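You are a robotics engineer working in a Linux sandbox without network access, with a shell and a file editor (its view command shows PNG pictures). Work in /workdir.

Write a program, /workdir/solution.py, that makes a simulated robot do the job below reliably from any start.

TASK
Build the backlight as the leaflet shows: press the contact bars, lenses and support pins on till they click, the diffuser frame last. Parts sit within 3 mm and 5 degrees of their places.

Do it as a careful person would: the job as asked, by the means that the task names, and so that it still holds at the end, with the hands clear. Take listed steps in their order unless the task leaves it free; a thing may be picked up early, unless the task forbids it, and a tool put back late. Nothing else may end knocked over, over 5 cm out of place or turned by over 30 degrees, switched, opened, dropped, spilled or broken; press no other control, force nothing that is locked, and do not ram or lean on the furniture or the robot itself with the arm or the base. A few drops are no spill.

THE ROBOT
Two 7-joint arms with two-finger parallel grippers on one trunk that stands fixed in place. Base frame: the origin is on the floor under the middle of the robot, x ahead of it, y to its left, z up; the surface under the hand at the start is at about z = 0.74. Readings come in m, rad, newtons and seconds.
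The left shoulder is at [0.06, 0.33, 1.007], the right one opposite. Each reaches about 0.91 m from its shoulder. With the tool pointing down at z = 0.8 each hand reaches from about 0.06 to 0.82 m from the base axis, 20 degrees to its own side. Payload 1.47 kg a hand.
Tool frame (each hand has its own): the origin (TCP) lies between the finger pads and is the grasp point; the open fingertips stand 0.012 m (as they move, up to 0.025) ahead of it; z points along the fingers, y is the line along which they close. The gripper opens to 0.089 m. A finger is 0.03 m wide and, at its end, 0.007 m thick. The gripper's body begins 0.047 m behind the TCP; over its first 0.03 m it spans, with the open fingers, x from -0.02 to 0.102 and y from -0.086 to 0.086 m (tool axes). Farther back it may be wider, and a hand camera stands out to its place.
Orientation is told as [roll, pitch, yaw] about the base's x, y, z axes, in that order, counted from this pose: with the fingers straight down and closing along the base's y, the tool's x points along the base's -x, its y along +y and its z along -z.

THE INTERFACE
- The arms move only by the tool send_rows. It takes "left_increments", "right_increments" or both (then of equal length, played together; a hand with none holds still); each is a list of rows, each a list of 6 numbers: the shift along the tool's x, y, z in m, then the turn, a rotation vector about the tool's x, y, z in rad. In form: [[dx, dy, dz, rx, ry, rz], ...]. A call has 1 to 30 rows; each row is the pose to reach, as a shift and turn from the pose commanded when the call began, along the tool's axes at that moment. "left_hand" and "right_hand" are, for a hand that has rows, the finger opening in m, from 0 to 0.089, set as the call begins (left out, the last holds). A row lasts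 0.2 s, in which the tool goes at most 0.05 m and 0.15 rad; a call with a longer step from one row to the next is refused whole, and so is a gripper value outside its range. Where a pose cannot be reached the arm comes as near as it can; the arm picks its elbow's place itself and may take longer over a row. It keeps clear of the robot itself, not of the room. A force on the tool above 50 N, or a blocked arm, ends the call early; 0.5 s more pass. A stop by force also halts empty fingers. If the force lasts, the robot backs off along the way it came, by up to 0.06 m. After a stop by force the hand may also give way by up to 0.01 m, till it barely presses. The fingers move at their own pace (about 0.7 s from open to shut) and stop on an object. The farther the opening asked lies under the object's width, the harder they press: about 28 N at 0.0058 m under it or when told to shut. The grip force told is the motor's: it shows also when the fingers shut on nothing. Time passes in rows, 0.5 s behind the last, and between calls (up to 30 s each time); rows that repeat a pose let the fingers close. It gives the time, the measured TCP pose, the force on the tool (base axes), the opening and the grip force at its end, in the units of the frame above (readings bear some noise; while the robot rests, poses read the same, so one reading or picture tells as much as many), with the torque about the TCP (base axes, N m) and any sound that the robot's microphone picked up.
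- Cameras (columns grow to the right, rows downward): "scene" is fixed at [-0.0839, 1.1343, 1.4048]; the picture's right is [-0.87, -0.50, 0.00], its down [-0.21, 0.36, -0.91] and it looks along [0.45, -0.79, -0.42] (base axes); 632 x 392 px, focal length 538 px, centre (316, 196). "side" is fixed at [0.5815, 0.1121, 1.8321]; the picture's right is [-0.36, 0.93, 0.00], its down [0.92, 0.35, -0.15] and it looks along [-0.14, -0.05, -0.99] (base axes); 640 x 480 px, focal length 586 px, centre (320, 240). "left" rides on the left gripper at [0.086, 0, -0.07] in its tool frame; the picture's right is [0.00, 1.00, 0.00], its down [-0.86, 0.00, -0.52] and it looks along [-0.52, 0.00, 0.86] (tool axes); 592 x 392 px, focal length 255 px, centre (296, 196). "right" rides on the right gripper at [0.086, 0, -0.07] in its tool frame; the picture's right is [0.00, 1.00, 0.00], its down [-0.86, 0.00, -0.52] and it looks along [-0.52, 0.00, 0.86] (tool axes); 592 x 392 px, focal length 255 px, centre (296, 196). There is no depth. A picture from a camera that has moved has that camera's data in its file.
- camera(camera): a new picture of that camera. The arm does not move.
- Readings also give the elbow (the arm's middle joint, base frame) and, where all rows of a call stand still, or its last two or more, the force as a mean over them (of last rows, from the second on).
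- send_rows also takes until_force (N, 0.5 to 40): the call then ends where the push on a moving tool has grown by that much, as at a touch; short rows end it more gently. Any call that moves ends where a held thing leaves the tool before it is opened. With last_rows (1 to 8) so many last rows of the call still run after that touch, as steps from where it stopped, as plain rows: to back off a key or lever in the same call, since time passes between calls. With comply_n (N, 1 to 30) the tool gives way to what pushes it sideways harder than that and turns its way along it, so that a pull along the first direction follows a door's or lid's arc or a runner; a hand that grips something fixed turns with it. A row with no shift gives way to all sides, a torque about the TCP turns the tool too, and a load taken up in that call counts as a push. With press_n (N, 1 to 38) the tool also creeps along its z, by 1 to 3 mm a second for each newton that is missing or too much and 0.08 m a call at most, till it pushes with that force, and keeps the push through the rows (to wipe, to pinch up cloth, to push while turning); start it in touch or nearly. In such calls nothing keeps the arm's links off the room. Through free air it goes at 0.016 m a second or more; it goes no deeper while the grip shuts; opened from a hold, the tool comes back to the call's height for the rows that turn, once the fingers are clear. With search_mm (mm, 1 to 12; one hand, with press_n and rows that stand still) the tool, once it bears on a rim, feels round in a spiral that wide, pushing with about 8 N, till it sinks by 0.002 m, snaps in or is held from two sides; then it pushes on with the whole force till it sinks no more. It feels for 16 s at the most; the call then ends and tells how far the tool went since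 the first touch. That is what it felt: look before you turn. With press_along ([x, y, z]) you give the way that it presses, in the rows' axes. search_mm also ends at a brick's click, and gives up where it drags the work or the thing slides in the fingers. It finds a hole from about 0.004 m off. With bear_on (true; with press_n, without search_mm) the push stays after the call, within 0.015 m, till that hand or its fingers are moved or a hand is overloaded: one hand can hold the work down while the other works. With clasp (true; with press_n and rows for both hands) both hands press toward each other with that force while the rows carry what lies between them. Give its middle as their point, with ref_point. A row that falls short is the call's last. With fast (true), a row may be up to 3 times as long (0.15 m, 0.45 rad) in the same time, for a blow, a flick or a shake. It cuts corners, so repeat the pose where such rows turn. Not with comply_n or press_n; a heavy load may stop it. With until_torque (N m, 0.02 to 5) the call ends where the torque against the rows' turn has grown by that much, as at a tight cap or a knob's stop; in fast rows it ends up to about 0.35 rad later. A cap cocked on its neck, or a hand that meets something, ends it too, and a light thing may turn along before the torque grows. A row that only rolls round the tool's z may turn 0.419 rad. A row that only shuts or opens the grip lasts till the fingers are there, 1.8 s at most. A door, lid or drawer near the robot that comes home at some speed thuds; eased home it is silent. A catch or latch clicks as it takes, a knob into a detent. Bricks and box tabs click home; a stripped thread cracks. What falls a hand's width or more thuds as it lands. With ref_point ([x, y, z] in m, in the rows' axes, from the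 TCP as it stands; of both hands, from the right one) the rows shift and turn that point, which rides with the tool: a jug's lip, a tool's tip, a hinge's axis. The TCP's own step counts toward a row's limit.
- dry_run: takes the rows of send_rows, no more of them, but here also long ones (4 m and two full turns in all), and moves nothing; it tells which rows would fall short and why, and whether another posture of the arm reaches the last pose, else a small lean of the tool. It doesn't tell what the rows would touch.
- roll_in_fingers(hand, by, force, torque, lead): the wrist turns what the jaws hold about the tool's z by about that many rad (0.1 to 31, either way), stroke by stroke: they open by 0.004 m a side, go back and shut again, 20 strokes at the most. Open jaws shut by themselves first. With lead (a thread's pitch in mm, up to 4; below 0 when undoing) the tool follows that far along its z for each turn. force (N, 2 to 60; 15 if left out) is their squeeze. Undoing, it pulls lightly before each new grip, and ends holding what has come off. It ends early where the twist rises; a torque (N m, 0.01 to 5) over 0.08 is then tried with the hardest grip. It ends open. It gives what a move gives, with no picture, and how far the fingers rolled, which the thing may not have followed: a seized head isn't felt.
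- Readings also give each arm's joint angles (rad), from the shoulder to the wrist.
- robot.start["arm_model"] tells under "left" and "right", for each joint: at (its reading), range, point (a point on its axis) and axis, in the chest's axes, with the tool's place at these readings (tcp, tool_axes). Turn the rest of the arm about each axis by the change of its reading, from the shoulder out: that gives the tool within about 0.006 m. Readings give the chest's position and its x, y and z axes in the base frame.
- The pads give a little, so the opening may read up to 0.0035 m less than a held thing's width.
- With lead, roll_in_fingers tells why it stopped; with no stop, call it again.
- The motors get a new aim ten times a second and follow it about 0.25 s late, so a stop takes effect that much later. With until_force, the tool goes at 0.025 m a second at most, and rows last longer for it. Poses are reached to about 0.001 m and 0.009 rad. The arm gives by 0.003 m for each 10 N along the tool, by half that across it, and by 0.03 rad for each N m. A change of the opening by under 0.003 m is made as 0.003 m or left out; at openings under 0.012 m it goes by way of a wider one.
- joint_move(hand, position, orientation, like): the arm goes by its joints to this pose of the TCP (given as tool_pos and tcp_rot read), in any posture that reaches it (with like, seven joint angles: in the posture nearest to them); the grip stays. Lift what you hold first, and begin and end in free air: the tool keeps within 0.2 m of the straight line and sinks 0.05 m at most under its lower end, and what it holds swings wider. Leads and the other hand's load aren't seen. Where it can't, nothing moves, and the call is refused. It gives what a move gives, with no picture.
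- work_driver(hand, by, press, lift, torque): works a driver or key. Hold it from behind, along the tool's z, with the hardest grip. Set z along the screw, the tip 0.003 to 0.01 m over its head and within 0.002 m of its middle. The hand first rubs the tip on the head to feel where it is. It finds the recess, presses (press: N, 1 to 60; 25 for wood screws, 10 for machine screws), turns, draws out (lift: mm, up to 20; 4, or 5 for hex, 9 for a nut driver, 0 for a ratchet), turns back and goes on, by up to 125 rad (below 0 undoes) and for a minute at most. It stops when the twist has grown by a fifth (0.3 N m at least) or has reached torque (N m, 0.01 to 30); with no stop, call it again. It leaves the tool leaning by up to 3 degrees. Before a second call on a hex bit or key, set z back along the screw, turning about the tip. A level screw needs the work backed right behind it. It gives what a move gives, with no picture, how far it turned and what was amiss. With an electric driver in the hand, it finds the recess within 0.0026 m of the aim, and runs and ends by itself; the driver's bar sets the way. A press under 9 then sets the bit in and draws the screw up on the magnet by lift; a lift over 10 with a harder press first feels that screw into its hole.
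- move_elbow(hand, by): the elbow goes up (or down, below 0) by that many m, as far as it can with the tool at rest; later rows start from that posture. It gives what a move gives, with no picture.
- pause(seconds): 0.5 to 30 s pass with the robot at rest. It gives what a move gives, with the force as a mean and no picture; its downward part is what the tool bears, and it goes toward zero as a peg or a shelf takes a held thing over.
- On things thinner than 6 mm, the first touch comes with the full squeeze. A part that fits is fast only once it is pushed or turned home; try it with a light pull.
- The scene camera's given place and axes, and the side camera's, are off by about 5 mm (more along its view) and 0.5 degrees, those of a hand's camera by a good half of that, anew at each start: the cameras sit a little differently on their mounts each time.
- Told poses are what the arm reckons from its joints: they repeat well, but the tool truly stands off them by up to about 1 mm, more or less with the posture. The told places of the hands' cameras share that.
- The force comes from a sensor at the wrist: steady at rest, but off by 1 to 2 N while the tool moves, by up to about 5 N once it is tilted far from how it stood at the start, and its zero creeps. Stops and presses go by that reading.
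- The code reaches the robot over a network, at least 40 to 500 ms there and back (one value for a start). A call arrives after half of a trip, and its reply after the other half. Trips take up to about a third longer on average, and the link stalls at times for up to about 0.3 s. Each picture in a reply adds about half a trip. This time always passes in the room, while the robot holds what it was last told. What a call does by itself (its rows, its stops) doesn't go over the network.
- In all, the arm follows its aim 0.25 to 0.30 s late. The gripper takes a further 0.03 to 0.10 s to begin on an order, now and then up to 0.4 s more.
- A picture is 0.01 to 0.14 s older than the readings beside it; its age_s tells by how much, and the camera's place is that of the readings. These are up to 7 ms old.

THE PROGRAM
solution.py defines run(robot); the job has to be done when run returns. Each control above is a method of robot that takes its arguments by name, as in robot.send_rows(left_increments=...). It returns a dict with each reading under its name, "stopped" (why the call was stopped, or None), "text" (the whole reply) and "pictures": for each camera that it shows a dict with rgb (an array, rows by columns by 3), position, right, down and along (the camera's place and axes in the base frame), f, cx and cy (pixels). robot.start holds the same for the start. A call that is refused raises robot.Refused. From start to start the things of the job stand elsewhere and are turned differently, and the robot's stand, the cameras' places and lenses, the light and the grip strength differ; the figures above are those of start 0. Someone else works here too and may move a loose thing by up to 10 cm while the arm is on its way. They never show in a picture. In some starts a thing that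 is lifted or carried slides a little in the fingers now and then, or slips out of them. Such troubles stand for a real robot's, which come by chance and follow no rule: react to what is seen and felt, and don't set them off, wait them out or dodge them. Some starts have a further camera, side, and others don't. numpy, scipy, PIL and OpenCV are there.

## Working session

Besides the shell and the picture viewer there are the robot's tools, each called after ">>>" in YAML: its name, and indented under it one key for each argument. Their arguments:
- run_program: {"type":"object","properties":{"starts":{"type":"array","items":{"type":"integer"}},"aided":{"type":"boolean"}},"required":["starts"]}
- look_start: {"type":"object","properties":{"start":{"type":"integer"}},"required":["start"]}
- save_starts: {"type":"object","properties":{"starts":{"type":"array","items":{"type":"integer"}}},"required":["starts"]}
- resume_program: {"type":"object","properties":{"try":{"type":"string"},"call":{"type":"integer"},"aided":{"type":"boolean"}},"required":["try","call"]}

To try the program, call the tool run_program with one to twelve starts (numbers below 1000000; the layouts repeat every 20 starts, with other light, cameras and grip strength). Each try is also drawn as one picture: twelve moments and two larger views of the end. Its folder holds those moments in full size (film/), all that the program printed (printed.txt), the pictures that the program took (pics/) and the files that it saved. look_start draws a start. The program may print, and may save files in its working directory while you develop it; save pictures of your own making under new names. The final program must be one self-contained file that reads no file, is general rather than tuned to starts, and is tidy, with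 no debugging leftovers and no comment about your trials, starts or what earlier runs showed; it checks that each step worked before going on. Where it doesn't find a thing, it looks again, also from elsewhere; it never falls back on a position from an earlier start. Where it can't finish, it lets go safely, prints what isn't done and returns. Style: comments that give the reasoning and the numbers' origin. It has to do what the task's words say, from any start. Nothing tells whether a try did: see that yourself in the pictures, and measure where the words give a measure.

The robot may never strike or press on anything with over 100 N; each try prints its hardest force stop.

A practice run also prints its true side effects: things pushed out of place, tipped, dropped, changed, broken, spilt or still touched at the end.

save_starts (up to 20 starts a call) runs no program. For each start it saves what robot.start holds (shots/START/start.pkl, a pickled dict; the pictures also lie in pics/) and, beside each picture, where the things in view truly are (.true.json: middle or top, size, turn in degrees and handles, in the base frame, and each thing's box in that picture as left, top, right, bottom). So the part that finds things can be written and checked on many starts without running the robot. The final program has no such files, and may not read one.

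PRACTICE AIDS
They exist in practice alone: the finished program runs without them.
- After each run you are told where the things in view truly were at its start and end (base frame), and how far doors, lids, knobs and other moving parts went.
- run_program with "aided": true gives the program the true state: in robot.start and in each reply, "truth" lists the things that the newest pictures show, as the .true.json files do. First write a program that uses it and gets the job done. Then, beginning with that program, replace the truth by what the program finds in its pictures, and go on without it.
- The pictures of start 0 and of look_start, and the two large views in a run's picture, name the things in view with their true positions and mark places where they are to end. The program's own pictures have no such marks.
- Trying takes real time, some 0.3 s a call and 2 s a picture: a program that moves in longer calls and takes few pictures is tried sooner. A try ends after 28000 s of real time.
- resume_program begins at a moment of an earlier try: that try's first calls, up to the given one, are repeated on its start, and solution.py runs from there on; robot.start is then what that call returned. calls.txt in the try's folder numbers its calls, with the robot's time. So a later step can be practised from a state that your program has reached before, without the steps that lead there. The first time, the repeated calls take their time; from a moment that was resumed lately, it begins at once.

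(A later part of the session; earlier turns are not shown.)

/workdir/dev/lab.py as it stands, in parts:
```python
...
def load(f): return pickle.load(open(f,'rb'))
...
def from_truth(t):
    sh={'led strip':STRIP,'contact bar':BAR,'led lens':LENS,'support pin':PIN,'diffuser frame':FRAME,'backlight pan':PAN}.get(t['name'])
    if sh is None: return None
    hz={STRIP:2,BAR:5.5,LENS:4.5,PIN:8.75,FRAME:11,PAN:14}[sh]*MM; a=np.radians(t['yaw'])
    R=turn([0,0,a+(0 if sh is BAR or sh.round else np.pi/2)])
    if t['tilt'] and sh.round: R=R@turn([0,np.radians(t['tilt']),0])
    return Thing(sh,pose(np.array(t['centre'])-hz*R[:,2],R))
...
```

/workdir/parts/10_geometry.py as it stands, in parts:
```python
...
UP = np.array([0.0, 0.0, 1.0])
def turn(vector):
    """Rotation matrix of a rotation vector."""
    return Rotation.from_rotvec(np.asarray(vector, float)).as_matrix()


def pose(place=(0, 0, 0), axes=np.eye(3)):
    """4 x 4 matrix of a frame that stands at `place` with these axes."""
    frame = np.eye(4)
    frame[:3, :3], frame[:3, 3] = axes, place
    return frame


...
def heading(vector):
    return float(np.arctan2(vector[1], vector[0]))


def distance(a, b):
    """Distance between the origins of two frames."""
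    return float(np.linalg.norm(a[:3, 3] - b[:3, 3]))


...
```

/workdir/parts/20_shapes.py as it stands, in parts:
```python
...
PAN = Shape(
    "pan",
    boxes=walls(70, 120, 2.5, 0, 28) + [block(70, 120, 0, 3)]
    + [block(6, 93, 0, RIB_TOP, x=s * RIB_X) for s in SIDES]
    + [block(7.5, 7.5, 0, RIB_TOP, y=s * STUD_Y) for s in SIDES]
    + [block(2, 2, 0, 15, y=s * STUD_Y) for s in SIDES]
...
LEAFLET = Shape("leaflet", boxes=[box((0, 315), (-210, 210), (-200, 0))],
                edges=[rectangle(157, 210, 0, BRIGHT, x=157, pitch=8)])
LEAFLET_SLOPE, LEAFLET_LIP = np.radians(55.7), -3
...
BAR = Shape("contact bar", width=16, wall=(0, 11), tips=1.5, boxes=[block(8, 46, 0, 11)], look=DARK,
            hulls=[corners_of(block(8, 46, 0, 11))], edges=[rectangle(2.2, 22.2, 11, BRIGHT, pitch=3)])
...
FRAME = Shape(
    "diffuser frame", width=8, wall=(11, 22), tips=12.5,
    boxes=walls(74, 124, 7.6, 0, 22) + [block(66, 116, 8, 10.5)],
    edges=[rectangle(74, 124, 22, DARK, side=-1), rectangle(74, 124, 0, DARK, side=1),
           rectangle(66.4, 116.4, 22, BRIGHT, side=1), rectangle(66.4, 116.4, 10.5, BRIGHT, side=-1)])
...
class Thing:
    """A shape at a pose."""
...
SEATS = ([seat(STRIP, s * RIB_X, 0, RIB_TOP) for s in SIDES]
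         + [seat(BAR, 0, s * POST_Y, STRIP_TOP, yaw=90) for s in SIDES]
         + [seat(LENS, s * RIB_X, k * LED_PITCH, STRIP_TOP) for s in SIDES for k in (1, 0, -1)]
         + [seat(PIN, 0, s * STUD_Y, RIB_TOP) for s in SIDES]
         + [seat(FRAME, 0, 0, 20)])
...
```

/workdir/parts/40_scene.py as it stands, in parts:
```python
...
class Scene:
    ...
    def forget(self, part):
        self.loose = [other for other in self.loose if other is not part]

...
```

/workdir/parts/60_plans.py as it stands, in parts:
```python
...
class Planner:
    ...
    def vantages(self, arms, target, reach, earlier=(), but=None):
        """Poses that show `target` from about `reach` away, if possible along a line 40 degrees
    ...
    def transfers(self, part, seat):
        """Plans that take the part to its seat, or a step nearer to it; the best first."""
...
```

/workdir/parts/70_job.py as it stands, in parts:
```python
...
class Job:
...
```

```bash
            yield cost, tool

    def releases(self, seat, obstacles):
        """The stages of the search that give a grip its release."""
        spots = self.free_spots(obstacles)

        def purposes(plan):
            part = plan.part
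            if part.tilt < UPRIGHT:
                yield (0 if seat else np.inf), extended(plan, purpose="seat", poses=self.seatings(plan, seat))
            elif part.shape.round:
                yield 0, extended(plan, purpose="stand", poses=self.standings(plan, spots))
                if part.shape is LENS and part.tilt > np.pi - UPRIGHT:
                    yield 0, extended(plan, purpose="prop", poses=self.proppings(plan))
            yield 14, extended(plan, purpose="relay", poses=self.relays(plan, spots))

        def poses(plan):
            for cost, tool in plan.poses:
                cost += self.strain(plan.arm, tool) + 0.1 * abs(plan.arm.wind(tool) - plan.arm.wind(plan.grip))
                yield cost, extended(plan, release=tool)

        def room(plan):
            cost = crowding(obstacles, plan.release, plan.width + 6 * MM)
            if plan.purpose == "relay" and cost < np.inf:
                lifted = shifted(plan.release @ plan.hold, 6 * MM * UP)
                cost += 0 if obstacles.room(lifted, plan.part.shape.boxes, 5 * MM) >= 5 * MM else np.inf
            yield cost, plan

        return purposes, poses, room

    def transfers(self, part, seat):
        """Plans that take the part to its seat, or a step nearer to it; the best first."""
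        obstacles, tried = self.obstacles(but=part), {}

        def room(plan):
            hidden = not in_view(shifted(plan.grip, HOVER * UP), WIDE_OPEN, part.middle[None] + 5 * MM * UP, obstacles)[0]
            for slack, cost in ((9 * MM, 0), (5 * MM, 3)):
                cost += crowding(obstacles, plan.grip, plan.width + slack) + 2 * (hidden and part.shape.round)
                yield cost, extended(plan, opening=plan.width + slack)

        def fresh(plan):
            # Grips that differ only in yaw have the same releases, so a few of them will do.
            tried[plan.style] = tried.get(plan.style, 0) + 1
            yield (0 if tried[plan.style] <= 4 else np.inf), plan

        return cheapest(self.grips(part), room, fresh, *self.releases(seat, obstacles))
E
cat > parts/70_job.py <<'E'


# ---------------------------------------------------------------- the job

# Height over its seat at which a held part is measured; the posts are 13 mm high.
SEAT_HOVER = 0.02
# Height over its seat at which a part that is off its place first meets something.
FIRST_TOUCH = {STRIP: 13 * MM, BAR: 11 * MM, LENS: 2.5 * MM, PIN: 5.5 * MM, FRAME: 8 * MM}


class Job:
    def __init__(self, robot):
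        readings = dict(robot.start)
        self.arms = [Arm(robot, readings, name) for name in ("right", "left")]
        self.scene = Scene()
        self.planner = Planner(self.scene, self.arms)
        self.lookouts = []  # where the camera has stood since the search last began afresh

    # Getting about

    def route(self, arm, start, goal, opening, held=None, but=None):
        return arm.route(start, goal, self.planner.obstacles(but), opening, held)

    def park(self, arm):
        if distance(arm.aim, arm.rest) > 0.01:
            rows = self.route(arm, arm.aim, arm.rest, arm.opening, arm.held)
            if rows and arm.first_short(rows) is None:
                arm.follow(rows)
            else:
                arm.rise(max(0, self.scene.at(0, 0, 200)[2] - arm.aim[2, 3]))
                arm.unwind(arm.rest)

    def take_turn(self, arm):
        """One arm works at a time; the other waits out of the way."""
        for other in self.arms:
            if other is not arm:
                self.park(other)

    def travel(self, arm, goal, opening=None):
        self.take_turn(arm)
        rows = self.route(arm, arm.aim, goal, max(arm.opening, opening or 0), arm.held)
        if rows is None:
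            raise Setback("there is no free way")
        arm.follow(rows, opening)

    def visit(self, plans):
        """Goes to the first of the planned viewpoints that its arm reaches; gives that arm."""
        for plan in itertools.islice(plans, 25):
            arm = plan.arm
            if self.planner.strain(arm, plan.tool) < np.inf:
                self.take_turn(arm)
                rows = self.route(arm, arm.aim, plan.tool, WIDE_OPEN)
                if rows and arm.first_short(rows) is None:
                    if arm.opening < 0.08 and len(rows) > 2:
                        # The fingers spread only once the hand is up and away.
                        arm.follow(rows[:2])
                        rows = rows[2:]
                    arm.follow(rows, WIDE_OPEN)
                    return arm
                self.planner.refused.append((arm, plan.tool))
        return None

    # Looking

    def get_ready(self):
        """Finds the pan and the leaflet and calibrates both hand cameras."""
        for arm in self.arms[::-1]:
            arm.unwind(arm.rest)
        views = []
        for arm, y in ((self.arms[0], -0.1), (self.arms[1], 0.1), (self.arms[0], -0.25), (self.arms[1], 0.25)):
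            # From here the picture takes in the whole bench.
            if arm.unwind(pose((0.34, y, 1.06), attitude(arm.side * 0.4))):
                views = [arm.look()]
                if self.scene.find_pan(views[0]):
                    break
                arm.unwind(arm.rest)
        else:
            raise Setback("the pan isn't to be seen")
        self.scene.find_leaflet(views)
        for arm in (arm, *(other for other in self.arms if other is not arm)):
            views = self.calibrate(arm, views)
            if views:
                self.scene.find_leaflet(views)
            views = []

    def calibrate(self, arm, overviews):
        """Views from all round tell the camera's error from the pan's place."""
        scene, views = self.scene, []
        while len(views) < 4:
            if not self.visit(self.planner.vantages([arm], scene.at(-60, 0, 25), 0.22, views)):
                break
            views.append(arm.look())
        if len(views) < 2:
            raise Setback(f"the {arm.name} camera can't be calibrated")
        for view in views:
            scene.find_long(view, STRIP)
        targets = [scene.pan] + [thing for thing in scene.loose if thing.shape is STRIP]
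        fit([(thing, freedom(3, 3, 3, yaw=1)) for thing in targets], views, [scene.pan.solid],
            mount_freedom=freedom(3, 3, 3, 0.4, 0.4, 0.4), reaches=(8, 8, 6, 4, 3, 2, 2))
        if support(scene.pan, views) < FOUND:
            raise Setback(f"the {arm.name} camera's pictures of the pan don't agree")
        arm.mount = inverse(views[0].told) @ views[0].camera
        for view in overviews:
            view.camera = view.told @ arm.mount
        self.unsorted = getattr(self, "unsorted", []) + views
        return views + overviews if overviews else []

    def look_over(self, around=None):
        """Looks at the most promising part of the bench that hasn't been seen yet."""
        spots, worth = self.scene.unseen(around)
        arm = self.visit(self.planner.lookouts(spots, worth, self.lookouts))
        if arm:
            view = arm.look()
            self.lookouts.append(view.eye)
            self.scene.take_in(view)
        return arm is not None

    def inspect(self, thing):
        """Looks closely at a thing that was sighted, a small one from two sides. Gives what is
        really there, or None."""
        scene, views = self.scene, []
        reach = 0.15 if thing.shape.round else 0.28 if thing.shape is FRAME else 0.19
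        target = thing.middle + (0 if thing.shape.round else 8 * MM) * UP
        for _ in range(2 if thing.shape.round else 1):
            arm = self.visit(self.planner.vantages(self.arms, target, reach, views, but=thing))
            if arm:
                views.append(arm.look())
        scene.forget(thing)
        found = scene.confirm(thing, views) if views else None
        for view in views:
            scene.take_in(view)
        if found is None:
            scene.doubt(thing.middle)
        return found

    def find(self, shape):
        """A loose part of this shape, freshly inspected."""
        scene = self.scene
        # Strips come in front of the pan, lenses and pins to its right, the rest to its left.
        usual = scene.at(-140, 0) if shape is STRIP else scene.at(0, -250) if shape.round else scene.at(-60, 280)
        for _ in range(2):
            for _ in range(25):
                sighted = scene.candidates(shape)
                if sighted:
                    part = self.inspect(sighted[0])
                    if part and part.shape is shape:
                        return part
                elif not self.look_over(usual):
                    break
            scene.begin_search()
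        return None

    # Handling

    def choose(self, part, seat):
        """The best plan for a part that the robot's own dry run bears out."""
        trials = 0
        for plan in self.planner.transfers(part, seat):
            arm = plan.arm
            if self.planner.strain(arm, plan.grip) + self.planner.strain(arm, plan.release) == np.inf:
                continue
            above, beyond = shifted(plan.grip, HOVER * UP), shifted(plan.release, SEAT_HOVER * UP)
            there = self.route(arm, arm.aim, above, plan.opening)
            onward = self.route(arm, above, beyond, plan.width, Thing(part.shape, plan.hold), but=part)
            short = 0 if there is None else np.inf
            if there and onward:
                self.take_turn(arm)
                there += [plan.grip] * (len(there) // 8 + 2)
                short = arm.first_short(there + onward + [plan.release])
                if short is None:
                    return plan
            self.planner.refused.append((arm, plan.grip if short < len(there or [0]) else plan.release))
            trials += 1
            if trials > 20:
                break
        return None

    def pick(self, plan):
        arm, part, scene = plan.arm, plan.part, self.scene
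        self.travel(arm, shifted(plan.grip, HOVER * UP), plan.opening)
        # It may have been moved while the arm was on its way.
        before = part.frame
        if not scene.refit(part, arm.look()):
            scene.forget(part)
            scene.doubt(part.middle)
            raise Setback(f"the {part.shape.name} is no longer where it was")
        grip = part.frame @ inverse(before) @ plan.grip if not part.shape.round else shifted(
            plan.grip, part.frame[:3, 3] - before[:3, 3])
        grip = shifted(grip, (plan.grip[2, 3] - grip[2, 3]) * UP * part.shape.round)
        arm.align(shifted(grip, 0.025 * UP))
        # Heights from the arm's joints are off by up to 1.5 mm, so the floor is felt for.
        tips = carry(grip, corners_of(hand_boxes(plan.opening)[0]) * [[1, 1, 1]])
        tips = np.vstack([tips, carry(grip, corners_of(hand_boxes(plan.opening)[1]))])
        floor = part.bottom + 10.5 * MM if part.shape is FRAME else scene.floor(tips).max()
        spare = plan.low - floor
        feel = spare < 2.6 * MM
        touched = arm.lower(0.025 + spare * feel, 3 * MM * feel)
        error = arm.tool[2, 3] - (grip[2, 3] - spare) if touched else 0
        if touched and (error > 2.8 * MM or not feel):
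            arm.rise(HOVER)
            part.seen = False
            raise Setback(f"the fingers met something {error / MM:.0f} mm over the floor")
        if touched:
            arm.move(shifted(arm.aim, spare * UP))
        elif feel:
            arm.move(shifted(arm.aim, (3 * MM + spare) * UP))
        arm.grip(0)
        scene.forget(part)
        if not plan.width - 3.5 * MM < arm.opening < plan.width + 1.5 * MM:
            closed = arm.opening
            arm.grip(plan.opening)
            arm.rise(HOVER)
            scene.remember(Thing(part.shape, part.frame))
            raise Setback(f"the fingers closed to {closed / MM:.1f} mm on the {part.shape.name}")
        # Closing has centred the part between the pads and squared it to them.
        moved = inverse(arm.tool) @ shifted(grip, error * UP) @ plan.hold
        arm.held = Thing(part.shape, shifted(plan.hold, (moved[:3, 3] - plan.hold[:3, 3]) * [1, 0, 1]))
        arm.width = arm.opening
        arm.rise(HOVER)

    def check_hold(self, arm):
        if arm.opening < arm.width - 3 * MM:
            raise Setback(f"the {arm.held.shape.name} has slipped out")

    def let_go(self, arm):
        """Opens and backs out along the fingers."""
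        part = arm.load
        arm.grip(arm.width + 7 * MM)
        arm.held = None
        arm.move(shifted(arm.aim, 0.012 * UP - 0.022 * arm.aim[:3, 2]), step=0.012)
        return part

    def set_down(self, plan):
        """Puts the held part on the board: to stand it up, turn it over or take it anew."""
        arm, scene = plan.arm, self.scene
        self.travel(arm, shifted(plan.release, SEAT_HOVER * UP))
        self.check_hold(arm)
        arm.align(shifted(plan.release @ plan.hold @ inverse(arm.held.frame), 0.012 * UP), arm.held.middle)
        arm.lower(0.012, 5 * MM, force=2)
        part = self.let_go(arm)
        if plan.purpose == "prop":
            self.tip_over(arm, part)
        scene.remember(Thing(part.shape, part.frame if plan.purpose == "relay" else pose(
            np.r_[part.middle[:2], part.bottom])))
        scene.loose[-1].fresh = True

    def tip_over(self, arm, lens):
        """The shut fingers pass over the rail and push the top of the leaning lens, 17 mm high,
        on over its rim."""
        toward = unit(lens.axis * [1, 1, 0])
        axes = attitude(heading(-toward))
        start = np.r_[lens.middle[:2], lens.bottom + 13.5 * MM + fingertip(0)] + 0.032 * toward
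        self.travel(arm, pose(start + 0.03 * UP, axes), 0)
        arm.move(pose(start, axes), step=0.012)
        arm.move(pose(start - 0.029 * toward + 2 * MM * UP, axes), step=0.012)
        arm.rise(HOVER)

    def aim_at(self, arm, seat):
        """The tool pose that seats the held part, from one picture of both it and the pan."""
        view = arm.look()
        if not self.scene.track_pan(view, [arm.load.solid]):
            raise Setback("the pan isn't where it was")
        part = arm.load
        score = self.scene.fit_held(part, view)
        if score > 0.35:
            arm.held.frame = inverse(arm.tool) @ part.frame
        part, target = arm.load, self.scene.placed(seat)
        level = turn(swing(part.axis, target.axis))
        if not part.shape.round:
            spin = heading(target.frame[:3, 1]) - heading(level @ part.frame[:3, 1])
            level = turn(((spin + np.pi / 2) % np.pi - np.pi / 2) * UP) @ level
        return pose(target.frame[:3, 3], level @ part.frame[:3, :3]) @ inverse(arm.held.frame)

    def insert(self, plan, seat):
        """Lowers the held part onto its seat and, but for a strip, presses it till it clicks."""
        arm, shape = plan.arm, seat.shape
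        self.travel(arm, shifted(plan.release, SEAT_HOVER * UP))
        for force in (18, 24, 28, 28):
            self.check_hold(arm)
            goal, free = self.aim_at(arm, seat), arm.force
            arm.align(shifted(goal, (FIRST_TOUCH[shape] + 4 * MM) * UP), arm.held.frame[:3, 3])
            arm.lower(4 * MM, FIRST_TOUCH[shape] + 4 * MM)
            height = arm.tool[2, 3] - goal[2, 3]
            if shape in (STRIP, FRAME):
                if height < 3.5 * MM:
                    return
            elif shape.round or height < 5 * MM:
                if arm.press(force, search=4 if shape.round else None):
                    return
                # No click was heard: a light pull tells whether it holds all the same.
                arm.move(shifted(arm.aim, 2 * MM * UP))
                if free[2] - arm.force[2] > 1.5:
                    arm.move(shifted(arm.aim, -2 * MM * UP))
                    return
            arm.move(shifted(goal, SEAT_HOVER * UP), step=0.01)
        raise Setback(f"the {shape.name} doesn't go home")

    def press_frame(self, arm, seat):
        pass

    def fill(self, seat):
        """One round of work on a seat. Tells whether the seat is filled now."""
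        part = self.find(seat.shape)
        if part is None:
            raise GiveUp(f"no {seat.shape.name} is to be found")
        plan = self.choose(part, seat)
        if plan is None:
            part.trouble += 1
            raise Setback(f"no grip fits the {part.shape.name} where it lies")
        self.pick(plan)
        if plan.purpose != "seat":
            self.set_down(plan)
            return False
        self.insert(plan, seat)
        self.let_go(plan.arm)
        self.scene.seated.append(seat)
        plan.arm.rise(0.03)
        self.check_seat(plan.arm, seat)
        return True

    def check_seat(self, arm, seat):
        view = arm.look()
        self.scene.track_pan(view)

    def recover(self):
        """After a setback: a part that is still held is put down, one that is lost is looked
        for under the hand, and the hands come up into free air."""
        for arm in self.arms:
            if arm.held and arm.opening < arm.width - 3 * MM:
                place, arm.held = arm.load.middle, None
                self.scene.doubt(place)
                arm.rise(0.03)
                self.look_over(place)
            elif arm.held:
                arm.rise(0.03)
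                plan = SimpleNamespace(arm=arm, part=arm.load, hold=arm.held.frame, grip=arm.aim, width=arm.width,
                                       lean=np.arcsin(arm.aim[2, 0]))
                for plan in itertools.islice(cheapest([(0, plan)], *self.planner.releases(None, self.planner.obstacles())), 1):
                    self.set_down(plan)

    def build(self):
        self.get_ready()
        self.scene.begin_search()
        for view in self.unsorted:
            self.scene.take_in(view)
        for seat in SEATS:
            for _ in range(10):
                try:
                    if self.fill(seat):
                        break
                except Setback as setback:
                    print(f"Setback: {setback}.")
                    self.recover()
            else:
                raise GiveUp(f"the {seat.shape.name} can't be fitted")


class GiveUp(Exception):
    """The job can't be finished."""


def run(robot):
    job = Job(robot)
    try:
        job.build()
        print("The backlight is built.")
    except (GiveUp, Setback) as reason:
        print(f"Not done: {reason}.")
    for arm in job.arms:
        job.park(arm)
E
python - <<'E'
def sub(f,a,b):
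    s=open(f).read(); assert s.count(a)==1,(f,a,s.count(a)); open(f,'w').write(s.replace(a,b))
f='parts/40_scene.py'
sub('parts/20_shapes.py','''        self.shape, self.frame = shape, frame

''','''        self.shape, self.frame = shape, frame
        self.seen = False  # whether it has been looked at closely, or only sighted
        self.fresh = False  # whether the robot has just put it there
        self.trouble = 0  # how often no grip was found for it
        self.score = 0  # how well it fitted the picture

''')
sub(f,'''FOUND = 0.5
''','''FOUND = 0.5
# From up to this far a pin is 11 px wide, enough to be noticed.
SIGHT = 0.33
''')
sub(f,'''        self.spots = np.zeros((0, 3))  # places, in the pan's frame, not yet looked over
''','''        self.spots = np.zeros((0, 3))  # places where a part could lie, in the base frame
        self.worth = np.zeros(0)  # for each, how much it is worth a look: 0 once it has been seen
''')
s=open(f).read()
a=s.index('    def remember(self, part):'); b=s.index('    def forget(self, part):')
s=s[:a]+'''    def begin_search(self):
        """Counts the whole bench as unseen; the board is the likelier place for a part."""
        local = grid(np.arange(*SEARCH_XS, 15), np.arange(*SEARCH_YS, 15), [0])
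        spots = carry(self.pan.frame, local * MM)
        spots[:, 2] = self.floor(spots) + 7 * MM
        free = Boxes(self.fixed()).gaps(spots) > 4 * MM
        off_board = np.maximum(0, np.maximum([BOARD_XS[0], BOARD_YS[0]] - local[:, :2],
                                             local[:, :2] - [BOARD_XS[1], BOARD_YS[1]])).max(1)
        self.spots, self.worth = spots[free], np.where(off_board < 45, 1, 0.2)[free]

    def unseen(self, around):
        """The places not yet seen, and their worth for a part that is expected near `around`."""
        spots, worth = self.spots[self.worth > 0], self.worth[self.worth > 0]
        return spots, worth * np.where(np.linalg.norm((spots - around)[:, :2], axis=1) < 0.25, 1, 0.15)

    def doubt(self, place):
        """A part may have been moved, or have fallen, to anywhere within 13 cm of this place."""
        self.worth[np.linalg.norm((self.spots - place)[:, :2], axis=1) < 0.13] = 2

    def take_in(self, view):
        """Notes all loose things that the picture shows."""
        for shape in (FRAME, STRIP, BAR):
            if sum(part.shape is shape for part in self.seated) < sum(part.shape is shape for part in SEATS):
                self.find_long(view, shape)
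        self.find_small(view)
        near = (self.worth > 0) & (np.linalg.norm(self.spots - view.eye, axis=1) < SIGHT)
        near[near] = view.sees(self.spots[near], self.fixed())
        self.worth[near] = 0

    def candidates(self, shape):
        """The sighted things that may be a part of this shape, the most promising first. From
        afar a lens and a pin can be mistaken for each other."""
        things = [thing for thing in self.loose
                  if thing.shape is shape or (shape.round and thing.shape.round and not thing.seen)]
        sure = [thing for thing in things if thing.shape is shape and not thing.trouble]
        if not sure and (self.worth >= 1).sum() > 40 and False:
            return []
        return sorted(things, key=lambda thing: (thing.trouble, thing.shape is not shape, not thing.fresh,
                                                 distance(thing.frame, self.pan.frame) - thing.score))

    def remember(self, part):
        """Adds a part, in place of any that was thought to lie there."""
        for other in self.loose:
            if self.same_place(part, other):
                part.trouble = other.trouble
        self.loose = [other for other in self.loose if not self.same_place(part, other)] + [part]

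'''+s[b:]
a=s.index('    def find_long(self, view, shape):'); b=s.index('    def find_small(self, view):')
s=s[:a]+'''    def find_long(self, view, shape):
        """Notes the strips, bars or frames that the picture shows."""
        cover = [self.pan.solid]
        height = self.pan.frame[2, 3] + (RAIL_TOP * MM if shape is STRIP else 0)
        taken = [self.placed(part) for part in self.seated] + [thing for thing in self.loose if thing.seen]
        for frame in guesses(view, shape, height, 6 if shape is BAR else 3):
            part = Thing(shape, frame)
            if not self.within_search(part.middle) or any(self.same_place(part, other) for other in taken):
                continue
            settle(part, [view], 0.009, freedom(4, 4, 3, yaw=4), cover)
            part.score = settle(part, [view], 0.003, freedom(4, 4, 3, yaw=4), cover)
            if part.score > FOUND and coloured_like(part, view) and not any(self.same_place(part, other) for other in taken):
                self.remember(part)

    def confirm(self, thing, views):
        """What close views show at the place where a thing was sighted; None if nothing."""
        if thing.shape.round:
            part, score = self.identify(thing.middle, views)
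        else:
            part, cover = Thing(thing.shape, thing.frame), [self.pan.solid]
            settle(part, views, 0.012, resting_freedom(part), cover)
            score = settle(part, views, 0.003, resting_freedom(part), cover) * coloured_like(part, views[0])
        if score < FOUND:
            return None
        part.seen, part.score, part.trouble = True, score, thing.trouble
        self.remember(part)
        return part

    def refit(self, part, view):
        """Fits a part once more, from right over it. False if it isn't there any more."""
        cover = self.solids(but=part)
        if part.shape.round and not view.sees(part.middle[None] + 5 * MM * UP, cover)[0]:
            return True
        again = Thing(part.shape, part.frame)
        way = freedom(2, 2, 0.3) if part.shape.round else freedom(2, 2, 0.7, yaw=1)
        if settle(again, [view], 0.003, way, cover) < FOUND - 0.1 or distance(again.frame, part.frame) > 3.5 * MM:
            return False
        part.frame = again.frame
        return True

    def fit_held(self, part, view):
        """Fits a part that is in the fingers, and gives its support. It can only have slid and
        turned in the plane of the pads."""
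        axes = view.tool[:3, :3]
        way = freedom(2, 0.4, 0.5, 0.5, 2, 0.5, axes) if part.shape is not FRAME else freedom(2, 0.5, 1, 2, 1, 0.5, axes)
        fit([(part, way)], [view], shaded=part.shape.round, reaches=(6, 4, 3, 2, 2))
        return support(part, [view], shaded=part.shape.round)

'''+s[b:]
s=s.replace('''def postures(thorough):''','''def coloured_like(part, view):
    """Whether a strip, bar or frame has the colours of one: shadows and printed lines can have
    their edges, but not these."""
    def colour(xs, ys, z):
        points = carry(part.frame, grid(xs, ys, [z]) * MM)
        points = points[view.sees(points)]
        return np.median(view.colours(points), 0) + 5 if len(points) >= 4 else np.full(3, np.nan)

    along = np.linspace(-1, 1, 9)
    if part.shape is STRIP:
        return colour([-6, 6], 70 * along, 2).min() > 1.3 * colour([-15, 15], 50 * along, 0).min()
    if part.shape is BAR:
        stripe, body = colour([0], 18 * along, 11), colour([-5.5, 5.5], 40 * along, 11)
        return stripe[0] / stripe[2] > 1.25 * body[0] / body[2] and stripe[0] > 1.3 * body[0]
    return colour(50 * along, 100 * along, 10.5).mean() > 2 * colour([-70, 70], 110 * along, 22).mean()


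def postures(thorough):''')
s=s.replace('        self.finals = finals\n','')
open(f,'w').write(s)
E
cat > dev/tail.py <<'E'


# ================= dev tail
import pickle as _pk, time as _time, traceback as _tb, json as _json
_run = run
_T = {'truth': None, 'pic': 0, 'call': 0, 't': 0}
def _r(a, k=1): return np.round(np.asarray(a) * 1000, k).tolist()
def _desc(T): return f"{T.shape.name.split()[-1]} {_r(T.middle)} t{np.degrees(T.tilt):.0f} h{np.degrees(heading(T.axis if T.shape.round and 0.1<T.tilt<3 else T.frame[:3,0])):.1f}"
def _true(T):
    if not _T['truth']: return ''
    key = {STRIP: 'strip', BAR: 'bar', LENS: 'lens', PIN: 'pin', FRAME: 'frame', PAN: 'pan'}[T.shape]
    ts = [t for t in _T['truth'] if t['name'].endswith(('lens', 'pin') if T.shape.round else key)]
    if not ts: return ' TRUE none'
    c = carry(T.frame, {STRIP: 2, BAR: 5.5, LENS: 4.5, PIN: 8.75, FRAME: 11, PAN: 14}[T.shape] * MM * UP)
    t = min(ts, key=lambda t: np.linalg.norm(t['centre'] - c))
    return f" TRUE {t['name'].split()[-1]} err{_r(c - t['centre'])} t{t['tilt']} y{t['yaw']}"
def _log(*a): print(f"[{_T['call']} p{_T['pic']} {_T['t']:.0f}s]", *a)
class _Rec:
    def __init__(s, robot):
        s.r, s.start, s.Refused, s.log = robot, robot.start, robot.Refused, []
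        s.keep('start', {}, robot.start)
    def keep(s, name, args, rep):
        d = {k: v for k, v in rep.items() if k != 'pictures'}
        d['pictures'] = {c: dict(p, rgb=cv2.imencode('.png', np.asarray(p['rgb']))[1].tobytes()) for c, p in rep.get('pictures', {}).items() if name == 'camera'}
        s.log.append((name, args, d))
    def __getattr__(s, name):
        def call(**args):
            try: rep = getattr(s.r, name)(**args)
            except s.Refused as e:
                s.log.append((name, args, str(e))); _log('REFUSED', name, e); raise
            s.keep(name, args, rep); _T['call'] += 1; _T['t'] = rep.get('t', _T['t'])
            if name == 'camera': _T['pic'] += 1; _T['truth'] = rep.get('truth')
            x = ' | '.join(t for t in rep['text'].split('\n') if t and not t.startswith(('t:', 'left_', 'right_', 'chest', 'left joints', 'right joints', 'truth')))
            if name != 'camera' and x and 'every row is in reach' not in x:
                h = 'left' if 'left_increments' in args or args.get('hand') == 'left' else 'right'
                if 'until_force' in args and rep['stopped'] and '|' not in x: x = 'touch'
                _log('   ', name, {k: v for k, v in args.items() if k in ('press_n', 'search_mm')} or '', x[:230], _r(rep.get(h + '_tool_pos', 0)), rep.get(h + '_force'))
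            return rep
        return call
def _wrap(cls, name, after=None, before=None):
    f = getattr(cls, name)
    def g(*a, **k):
        if before: before(*a, **k)
        t0 = _time.process_time(); r = f(*a, **k); _T[name] = _T.get(name, 0) + _time.process_time() - t0
        if after: after(r, *a, **k)
        return r
    setattr(cls, name, g)
def _tw(F): return np.round(np.r_[F[:3, 3] * 1000, np.degrees(Rotation.from_matrix(F[:3, :3]).as_rotvec())], 1).tolist()
def _yl(F): return f"{_r(F[:3,3],0)} yaw{np.degrees(heading(F[:3,1]))-90:.0f} lean{np.degrees(np.arcsin(F[2,0])):.0f}"
_wrap(Job, 'calibrate', lambda r, j, arm, *a: _log('calib', arm.name, _tw(arm.mount), 'pan', _tw(j.scene.pan.frame), _true(j.scene.pan)))
_wrap(Job, 'get_ready', lambda r, j: _log('leaflet', _tw(inverse(j.scene.pan.frame) @ j.scene.leaflet.frame), j.scene.leaflet.shape is LEAFLET))
_wrap(Scene, 'confirm', lambda r, s, t, v: _log('confirm', _desc(t), '->', r and f'{_desc(r)} s{r.score:.2f}', _true(r or t)))
_wrap(Scene, 'refit', lambda r, s, p, v: _log('  refit', r, _desc(p), _true(p)))
_wrap(Scene, 'fit_held', lambda r, s, p, v: _log('  held', f's{r:.2f}', _tw(inverse(v.tool) @ p.frame), _true(p), 'pan', _tw(s.pan.frame)))
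_wrap(Scene, 'take_in')
_wrap(Job, 'look_over', lambda r, j, *a: _log('look_over', r, [_desc(t) + f' s{t.score:.2f}' for t in j.scene.loose if not t.seen]))
_wrap(Job, 'choose', lambda p, j, part, seat: _log('  plan', p and f"{p.arm.name} {p.purpose} {p.style[1:]} open{p.opening*1000:.0f} grip {_yl(p.grip)} release {_yl(p.release)}"))
_wrap(Job, 'pick', lambda r, j, p: _log('  picked', _tw(p.arm.held.frame), 'w', p.arm.opening))
_wrap(Arm, 'lower', None, lambda a, *x, **k: a.held and _log('  lower from', _tw(a.load.frame)[:3]))
_wrap(Job, 'check_seat', lambda r, j, arm, seat: _log('SEATED', _desc(j.scene.placed(seat)), _true(j.scene.placed(seat))))
def run(robot):
    rec = _Rec(robot)
    try: _run(rec)
    except Exception: print(_tb.format_exc())
    finally:
        if not getattr(robot, 'replay', False): _pk.dump(rec.log, open('rec.pkl', 'wb'))
        _log('cpu', {k: round(v) for k, v in _T.items() if isinstance(v, float)}, round(_time.process_time()))
E
cat > dev/build.sh <<'E'
#!/bin/bash
cd /workdir; cat parts/*.py > solution.py
[ "$1" = final ] || cat dev/tail.py $2 >> solution.py
python -c "import ast;ast.parse(open('solution.py').read())" && wc -l solution.py
E
chmod +x dev/build.sh; dev/build.sh dev; python -c "import solution"
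```

```text
1818 solution.py
```

```bash
cd /workdir; wc -l parts/* | tail -9; cat > dev/t5.py <<'E'
from lab import *
def _yl(F): return f"y{np.degrees(heading(F[:3,1]))-90:.0f} l{np.degrees(np.arcsin(F[2,0])):.0f}"
def setup(s):
    st=load(f'/workdir/shots/{s}/start.pkl'); tr={}
    for f in glob.glob(f'/workdir/shots/{s}/pics/*.true.json'):
        J=json.load(open(f)); J=J['things'] if isinstance(J,dict) else J
        for t in J: tr[(t['name'],tuple(np.round(t['centre'],3)))]=t
    class R: start=st
    j=Job(R); sc=j.scene
    for t in tr.values():
        T=from_truth(t)
        if T and T.shape is PAN: sc.pan=Thing(PAN,pose(T.frame[:3,3]))
        elif T: sc.loose.append(T)
        elif 'leaflet' in t['name']:
            a=np.radians(t['yaw']+90); sc.leaflet=Thing(LEAFLET,pose(np.r_[t['centre'][:2],.747]-turn(a*UP)@[.097,0,0],turn(a*UP)@turn([0,-LEAFLET_SLOPE,0])))
    for a in j.arms: a.aim=a.rest
    return j
if __name__=='__main__':
  for s in map(int,sys.argv[1:]):
    j=setup(s); sc=j.scene; out=[]; t0=time.time()
    for seat in SEATS:
        c=sorted([t for t in sc.loose if t.shape is seat.shape],key=lambda t:distance(t.frame,sc.pan.frame))
        if not c: out.append('MISSING'); sc.seated.append(seat); continue
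        t1=time.time(); p=next(j.planner.transfers(c[0],seat),None); dt=time.time()-t1
        v=next(j.planner.vantages(j.arms,c[0].middle,.15,but=c[0]),None)
        if not p or not v or p.purpose!='seat' or any(p.style[1:]) or p.opening-p.width<.008 or dt>2 or (p.arm.name=='left')!=(seat.shape in(BAR,FRAME)):
            out.append(f"{seat.shape.name.split()[-1]}{np.round((c[0].middle-sc.pan.frame[:3,3])[:2]*1000).astype(int).tolist()}"+(f" {p.arm.name[0]} {p.purpose} {p.style[1:]} o{(p.opening-p.width)*1000:.0f} {_yl(p.grip)}>{_yl(p.release)}" if p else ' NONE')+('' if v else ' NOVIEW')+(f' {dt:.0f}s' if dt>2 else ''))
        if p: 
            for a in j.arms: a.aim=a.rest
            p.arm.aim=p.release
        sc.forget(c[0]); sc.seated.append(seat)
    print(s,f'{time.time()-t0:.0f}s',' | '.join(out),flush=True)
E
cd dev; (python t5.py 0 1 2 3 4 5 6 7 8 9 > /tmp/a.txt 2>&1 & python t5.py 10 11 12 13 14 15 16 17 18 19 > /tmp/b.txt 2>&1; wait); cat /tmp/a.txt /tmp/b.txt
```

```text
   19 parts/00_head.py
  120 parts/10_geometry.py
  197 parts/20_shapes.py
  209 parts/30_vision.py
  349 parts/40_scene.py
  215 parts/50_arm.py
  272 parts/60_plans.py
  370 parts/70_job.py
 1751 total
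0 3s strip[-119, 0] l seat (0, 0, 0) o9 y90 l0>y90 l0 | strip[-167, 0] l seat (0, 0, 0) o9 y90 l0>y90 l0 | lens[0, -200] l seat (0, 0, 0) o9 y90 l0>y-255 l0 | lens[-114, -185] l seat (0, 0, 0) o9 y75 l0>y-264 l0 | lens[129, -263] r seat (0, -11, 0) o9 y-180 l0>y-180 l0 | pin[88, -335] r relay (0, 13.5, 0) o9 y-159 l0>y-90 l0
1 3s strip[-119, 0] l seat (0, 0, 0) o9 y90 l0>y90 l0 | strip[-167, 0] l seat (0, 0, 0) o9 y90 l0>y90 l0 | lens[-121, -157] l seat (0, 0, 0) o9 y75 l0>y-265 l0 | lens[0, -200] l seat (0, 0, 0) o9 y75 l0>y90 l0 | lens[127, -281] r seat (0, -11, 0) o9 y-180 l0>y-172 l0 | lens[105, -394] r seat (0, -11, 0) o9 y75 l0>y-184 l0 | pin[-161, -283] r stand (0, -11, 0) o9 y-112 l0>y-90 l60
2 3s bar[-173, 208] r seat (0, 0, 0) o9 y-180 l0>y-180 l0 | bar[-143, 320] r seat (0, 0, 0) o9 y-180 l0>y-180 l0 | pin[80, -416] r stand (0, -11, 0) o9 y-120 l0>y-90 l60
3 3s bar[-143, 250] r seat (0, 0, 0) o9 y-180 l0>y-180 l0 | bar[-143, 320] r seat (0, 0, 0) o9 y-180 l0>y-180 l0 | lens[90, -256] r seat (0, 11, 0) o9 y-180 l0>y-119 l0 | lens[90, -374] r seat (0, 11, 0) o9 y-150 l0>y-168 l0 | pin[-42, -246] r stand (0, -11, 0) o9 y-141 l0>y-90 l60 | frame[10, 288] r seat (0, 0, 0) o9 y-90 l0>y-90 l0
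4 3s bar[-143, 250] r seat (0, 0, 0) o9 y-180 l0>y-180 l0 | bar[-143, 320] r seat (0, 0, 0) o9 y-180 l0>y-180 l0 | lens[88, -259] r seat (0, 11, 0) o9 y-180 l0>y-111 l0 | lens[96, -368] r seat (0, 11, 0) o9 y-180 l0>y-170 l0 | pin[-189, -237] l stand (0, -11, 0) o9 y4 l0>y90 l60
5 3s bar[-143, 250] r seat (0, 0, 0) o9 y-180 l0>y-180 l0 | bar[-143, 320] r seat (0, 0, 0) o9 y-180 l0>y-180 l0 | lens[128, -271] r seat (0, -11, 0) o9 y-180 l0>y-139 l0 | pin[92, -239] r relay (6, 11, 6) o5 y-214 l6>y-30 l6 | frame[10, 288] r seat (0, 0, 0) o9 y-90 l0>y-90 l0
6 3s bar[-143, 250] r seat (0, 0, 0) o9 y-180 l0>y-180 l0 | bar[-143, 320] r seat (0, 0, 0) o9 y-180 l0>y-180 l0 | lens[129, -316] r seat (0, -7.5, 0) o9 y-180 l0>y-148 l0 | lens[128, -380] r seat (0, -7.5, 6) o9 y-210 l6>y-179 l6 | pin[90, -294] r relay (0, 13.5, 0) o9 y-161 l0>y-240 l0 | frame[10, 288] r seat (0, 0, 0) o9 y-90 l0>y-90 l0
7 3s strip[-119, 0] l seat (0, 0, 0) o9 y90 l0>y90 l0 | strip[-167, 0] l seat (0, 0, 0) o9 y90 l0>y90 l0 | lens[91, -298] r seat (0, 7.5, 0) o9 y-180 l0>y-153 l0 | pin[-122, -281] r stand (0, -11, 0) o9 y-243 l0>y-180 l60
8 3s bar[-140, 219] r seat (0, 0, 0) o9 y-171 l0>y-180 l0 | bar[-143, 320] r seat (0, 0, 0) o9 y-180 l0>y-180 l0 | pin[-153, -313] r relay (0, 0, 0) o9 y-158 l0>y-240 l0
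9 3s strip[-119, 0] l seat (0, 0, 0) o9 y90 l0>y90 l0 | strip[-167, 0] l seat (0, 0, 0) o9 y90 l0>y90 l0 | lens[142, -108] r prop (0, -7.5, 0) o9 y-90 l0>y-90 l65 | lens[87, -258] r seat (0, 11, 0) o9 y-180 l0>y-124 l0 | pin[-170, -286] l stand (0, -11, 0) o9 y28 l0>y90 l60
10 3s bar[-143, 250] r seat (0, 0, 0) o9 y-180 l0>y-180 l0 | bar[-143, 320] r seat (0, 0, 0) o9 y-180 l0>y-180 l0 | lens[91, -280] r seat (0, 7.5, 0) o9 y-180 l0>y-135 l0 | frame[10, 288] r seat (0, 0, 0) o9 y-90 l0>y-90 l0
11 3s bar[-143, 250] r seat (0, 0, 0) o9 y-180 l0>y-180 l0 | bar[-143, 320] r seat (0, 0, 0) o9 y-180 l0>y-180 l0 | lens[98, -192] r seat (0, -7.5, 0) o9 y-45 l0>y-27 l0 | lens[87, -360] r seat (0, 11, 0) o9 y-180 l0>y-174 l0 | frame[10, 288] r seat (0, 0, 0) o9 y-90 l0>y-90 l0
12 3s bar[-143, 250] r seat (0, 0, 0) o9 y-180 l0>y-180 l0 | bar[-143, 320] r seat (0, 0, 0) o9 y-180 l0>y-180 l0 | lens[92, -305] r seat (0, 11, 0) o9 y-180 l0>y-122 l0 | lens[84, -406] r prop (0, -7.5, 0) o9 y90 l0>y-90 l65 | MISSING
13 3s bar[-143, 250] r seat (0, 0, 0) o9 y-180 l0>y-180 l0 | bar[-143, 320] r seat (0, 0, 0) o9 y-180 l0>y-180 l0 | lens[88, -251] r seat (0, 11, 0) o9 y-180 l0>y-119 l0 | pin[-122, -298] r stand (0, -11, 0) o9 y-77 l0>y-90 l60 | frame[10, 288] r seat (0, 0, 0) o9 y-90 l0>y-90 l0
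14 3s bar[-143, 250] r seat (0, 0, 0) o9 y-180 l0>y-180 l0 | bar[-143, 320] r seat (0, 0, 0) o9 y-180 l0>y-180 l0 | lens[-199, -161] l seat (0, 0, 0) o9 y60 l0>y78 l0 | lens[127, -316] r seat (0, -11, 0) o9 y-180 l0>y-139 l0 | frame[10, 288] r seat (0, 0, 0) o9 y-90 l0>y-90 l0
15 3s bar[-143, 250] r seat (0, 0, 0) o9 y-180 l0>y-180 l0 | bar[-143, 320] r seat (0, 0, 0) o9 y-180 l0>y-180 l0 | lens[135, -121] r seat (0, 4, 0) o9 y-15 l0>y-13 l0 | lens[96, -339] r seat (0, 11, 0) o9 y-180 l0>y-166 l0 | pin[94, -258] r relay (6, 11, 0) o9 y-177 l0>y-180 l0 | frame[10, 288] r seat (0, 0, 0) o9 y-90 l0>y-90 l0
16 3s bar[-143, 250] r seat (0, 0, 0) o9 y-180 l0>y-180 l0 | bar[-143, 320] r seat (0, 0, 0) o9 y-180 l0>y-180 l0 | lens[87, -275] r seat (0, 11, 0) o9 y-180 l0>y-118 l0 | pin[-158, -285] r stand (0, -11, 0) o9 y-123 l0>y-90 l60 | frame[10, 288] r seat (0, 0, 0) o9 y-90 l0>y-90 l0
17 3s bar[-143, 250] r seat (0, 0, 0) o9 y-180 l0>y-180 l0 | bar[-143, 320] r seat (0, 0, 0) o9 y-180 l0>y-180 l0 | lens[101, -119] r seat (0, 4, 0) o9 y-180 l0>y-156 l0 | lens[97, -386] NONE | pin[-146, -238] r stand (0, -11, 0) o9 y63 l0>y-180 l60 | frame[10, 288] r seat (0, 0, 0) o9 y-90 l0>y-90 l0
18 3s strip[-119, 0] l seat (0, 0, 0) o9 y90 l0>y90 l0 | strip[-167, 0] l seat (0, 0, 0) o9 y90 l0>y90 l0 | lens[0, -200] l seat (0, -11, 12) o9 y-225 l12>y-195 l12 | lens[-171, -162] l seat (0, 0, 0) o9 y75 l0>y-263 l0 | lens[93, -306] r seat (0, 11, 0) o9 y-180 l0>y-122 l0 | lens[128, -325] r seat (0, -7.5, 0) o9 y-180 l0>y-146 l0 | pin[-184, -251] r stand (0, -11, 0) o9 y-47 l0>y-90 l60
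19 2s strip[-119, 0] l seat (0, 0, 0) o9 y90 l0>y90 l0 | strip[-167, 0] l seat (0, 0, 0) o9 y90 l0>y90 l0 | lens[0, -200] l seat (0, 0, 0) o9 y75 l0>y90 l0 | lens[-122, -181] l seat (0, 0, 0) o9 y60 l0>y85 l0 | lens[82, -233] r seat (0, 4, 0) o9 y-180 l0>y-170 l0 | lens[93, -346] r seat (0, 11, 0) o9 y-180 l0>y-177 l0 | MISSING | frame[10, 288] r seat (0, 0, 0) o9 y-90 l0>y-90 l0
```

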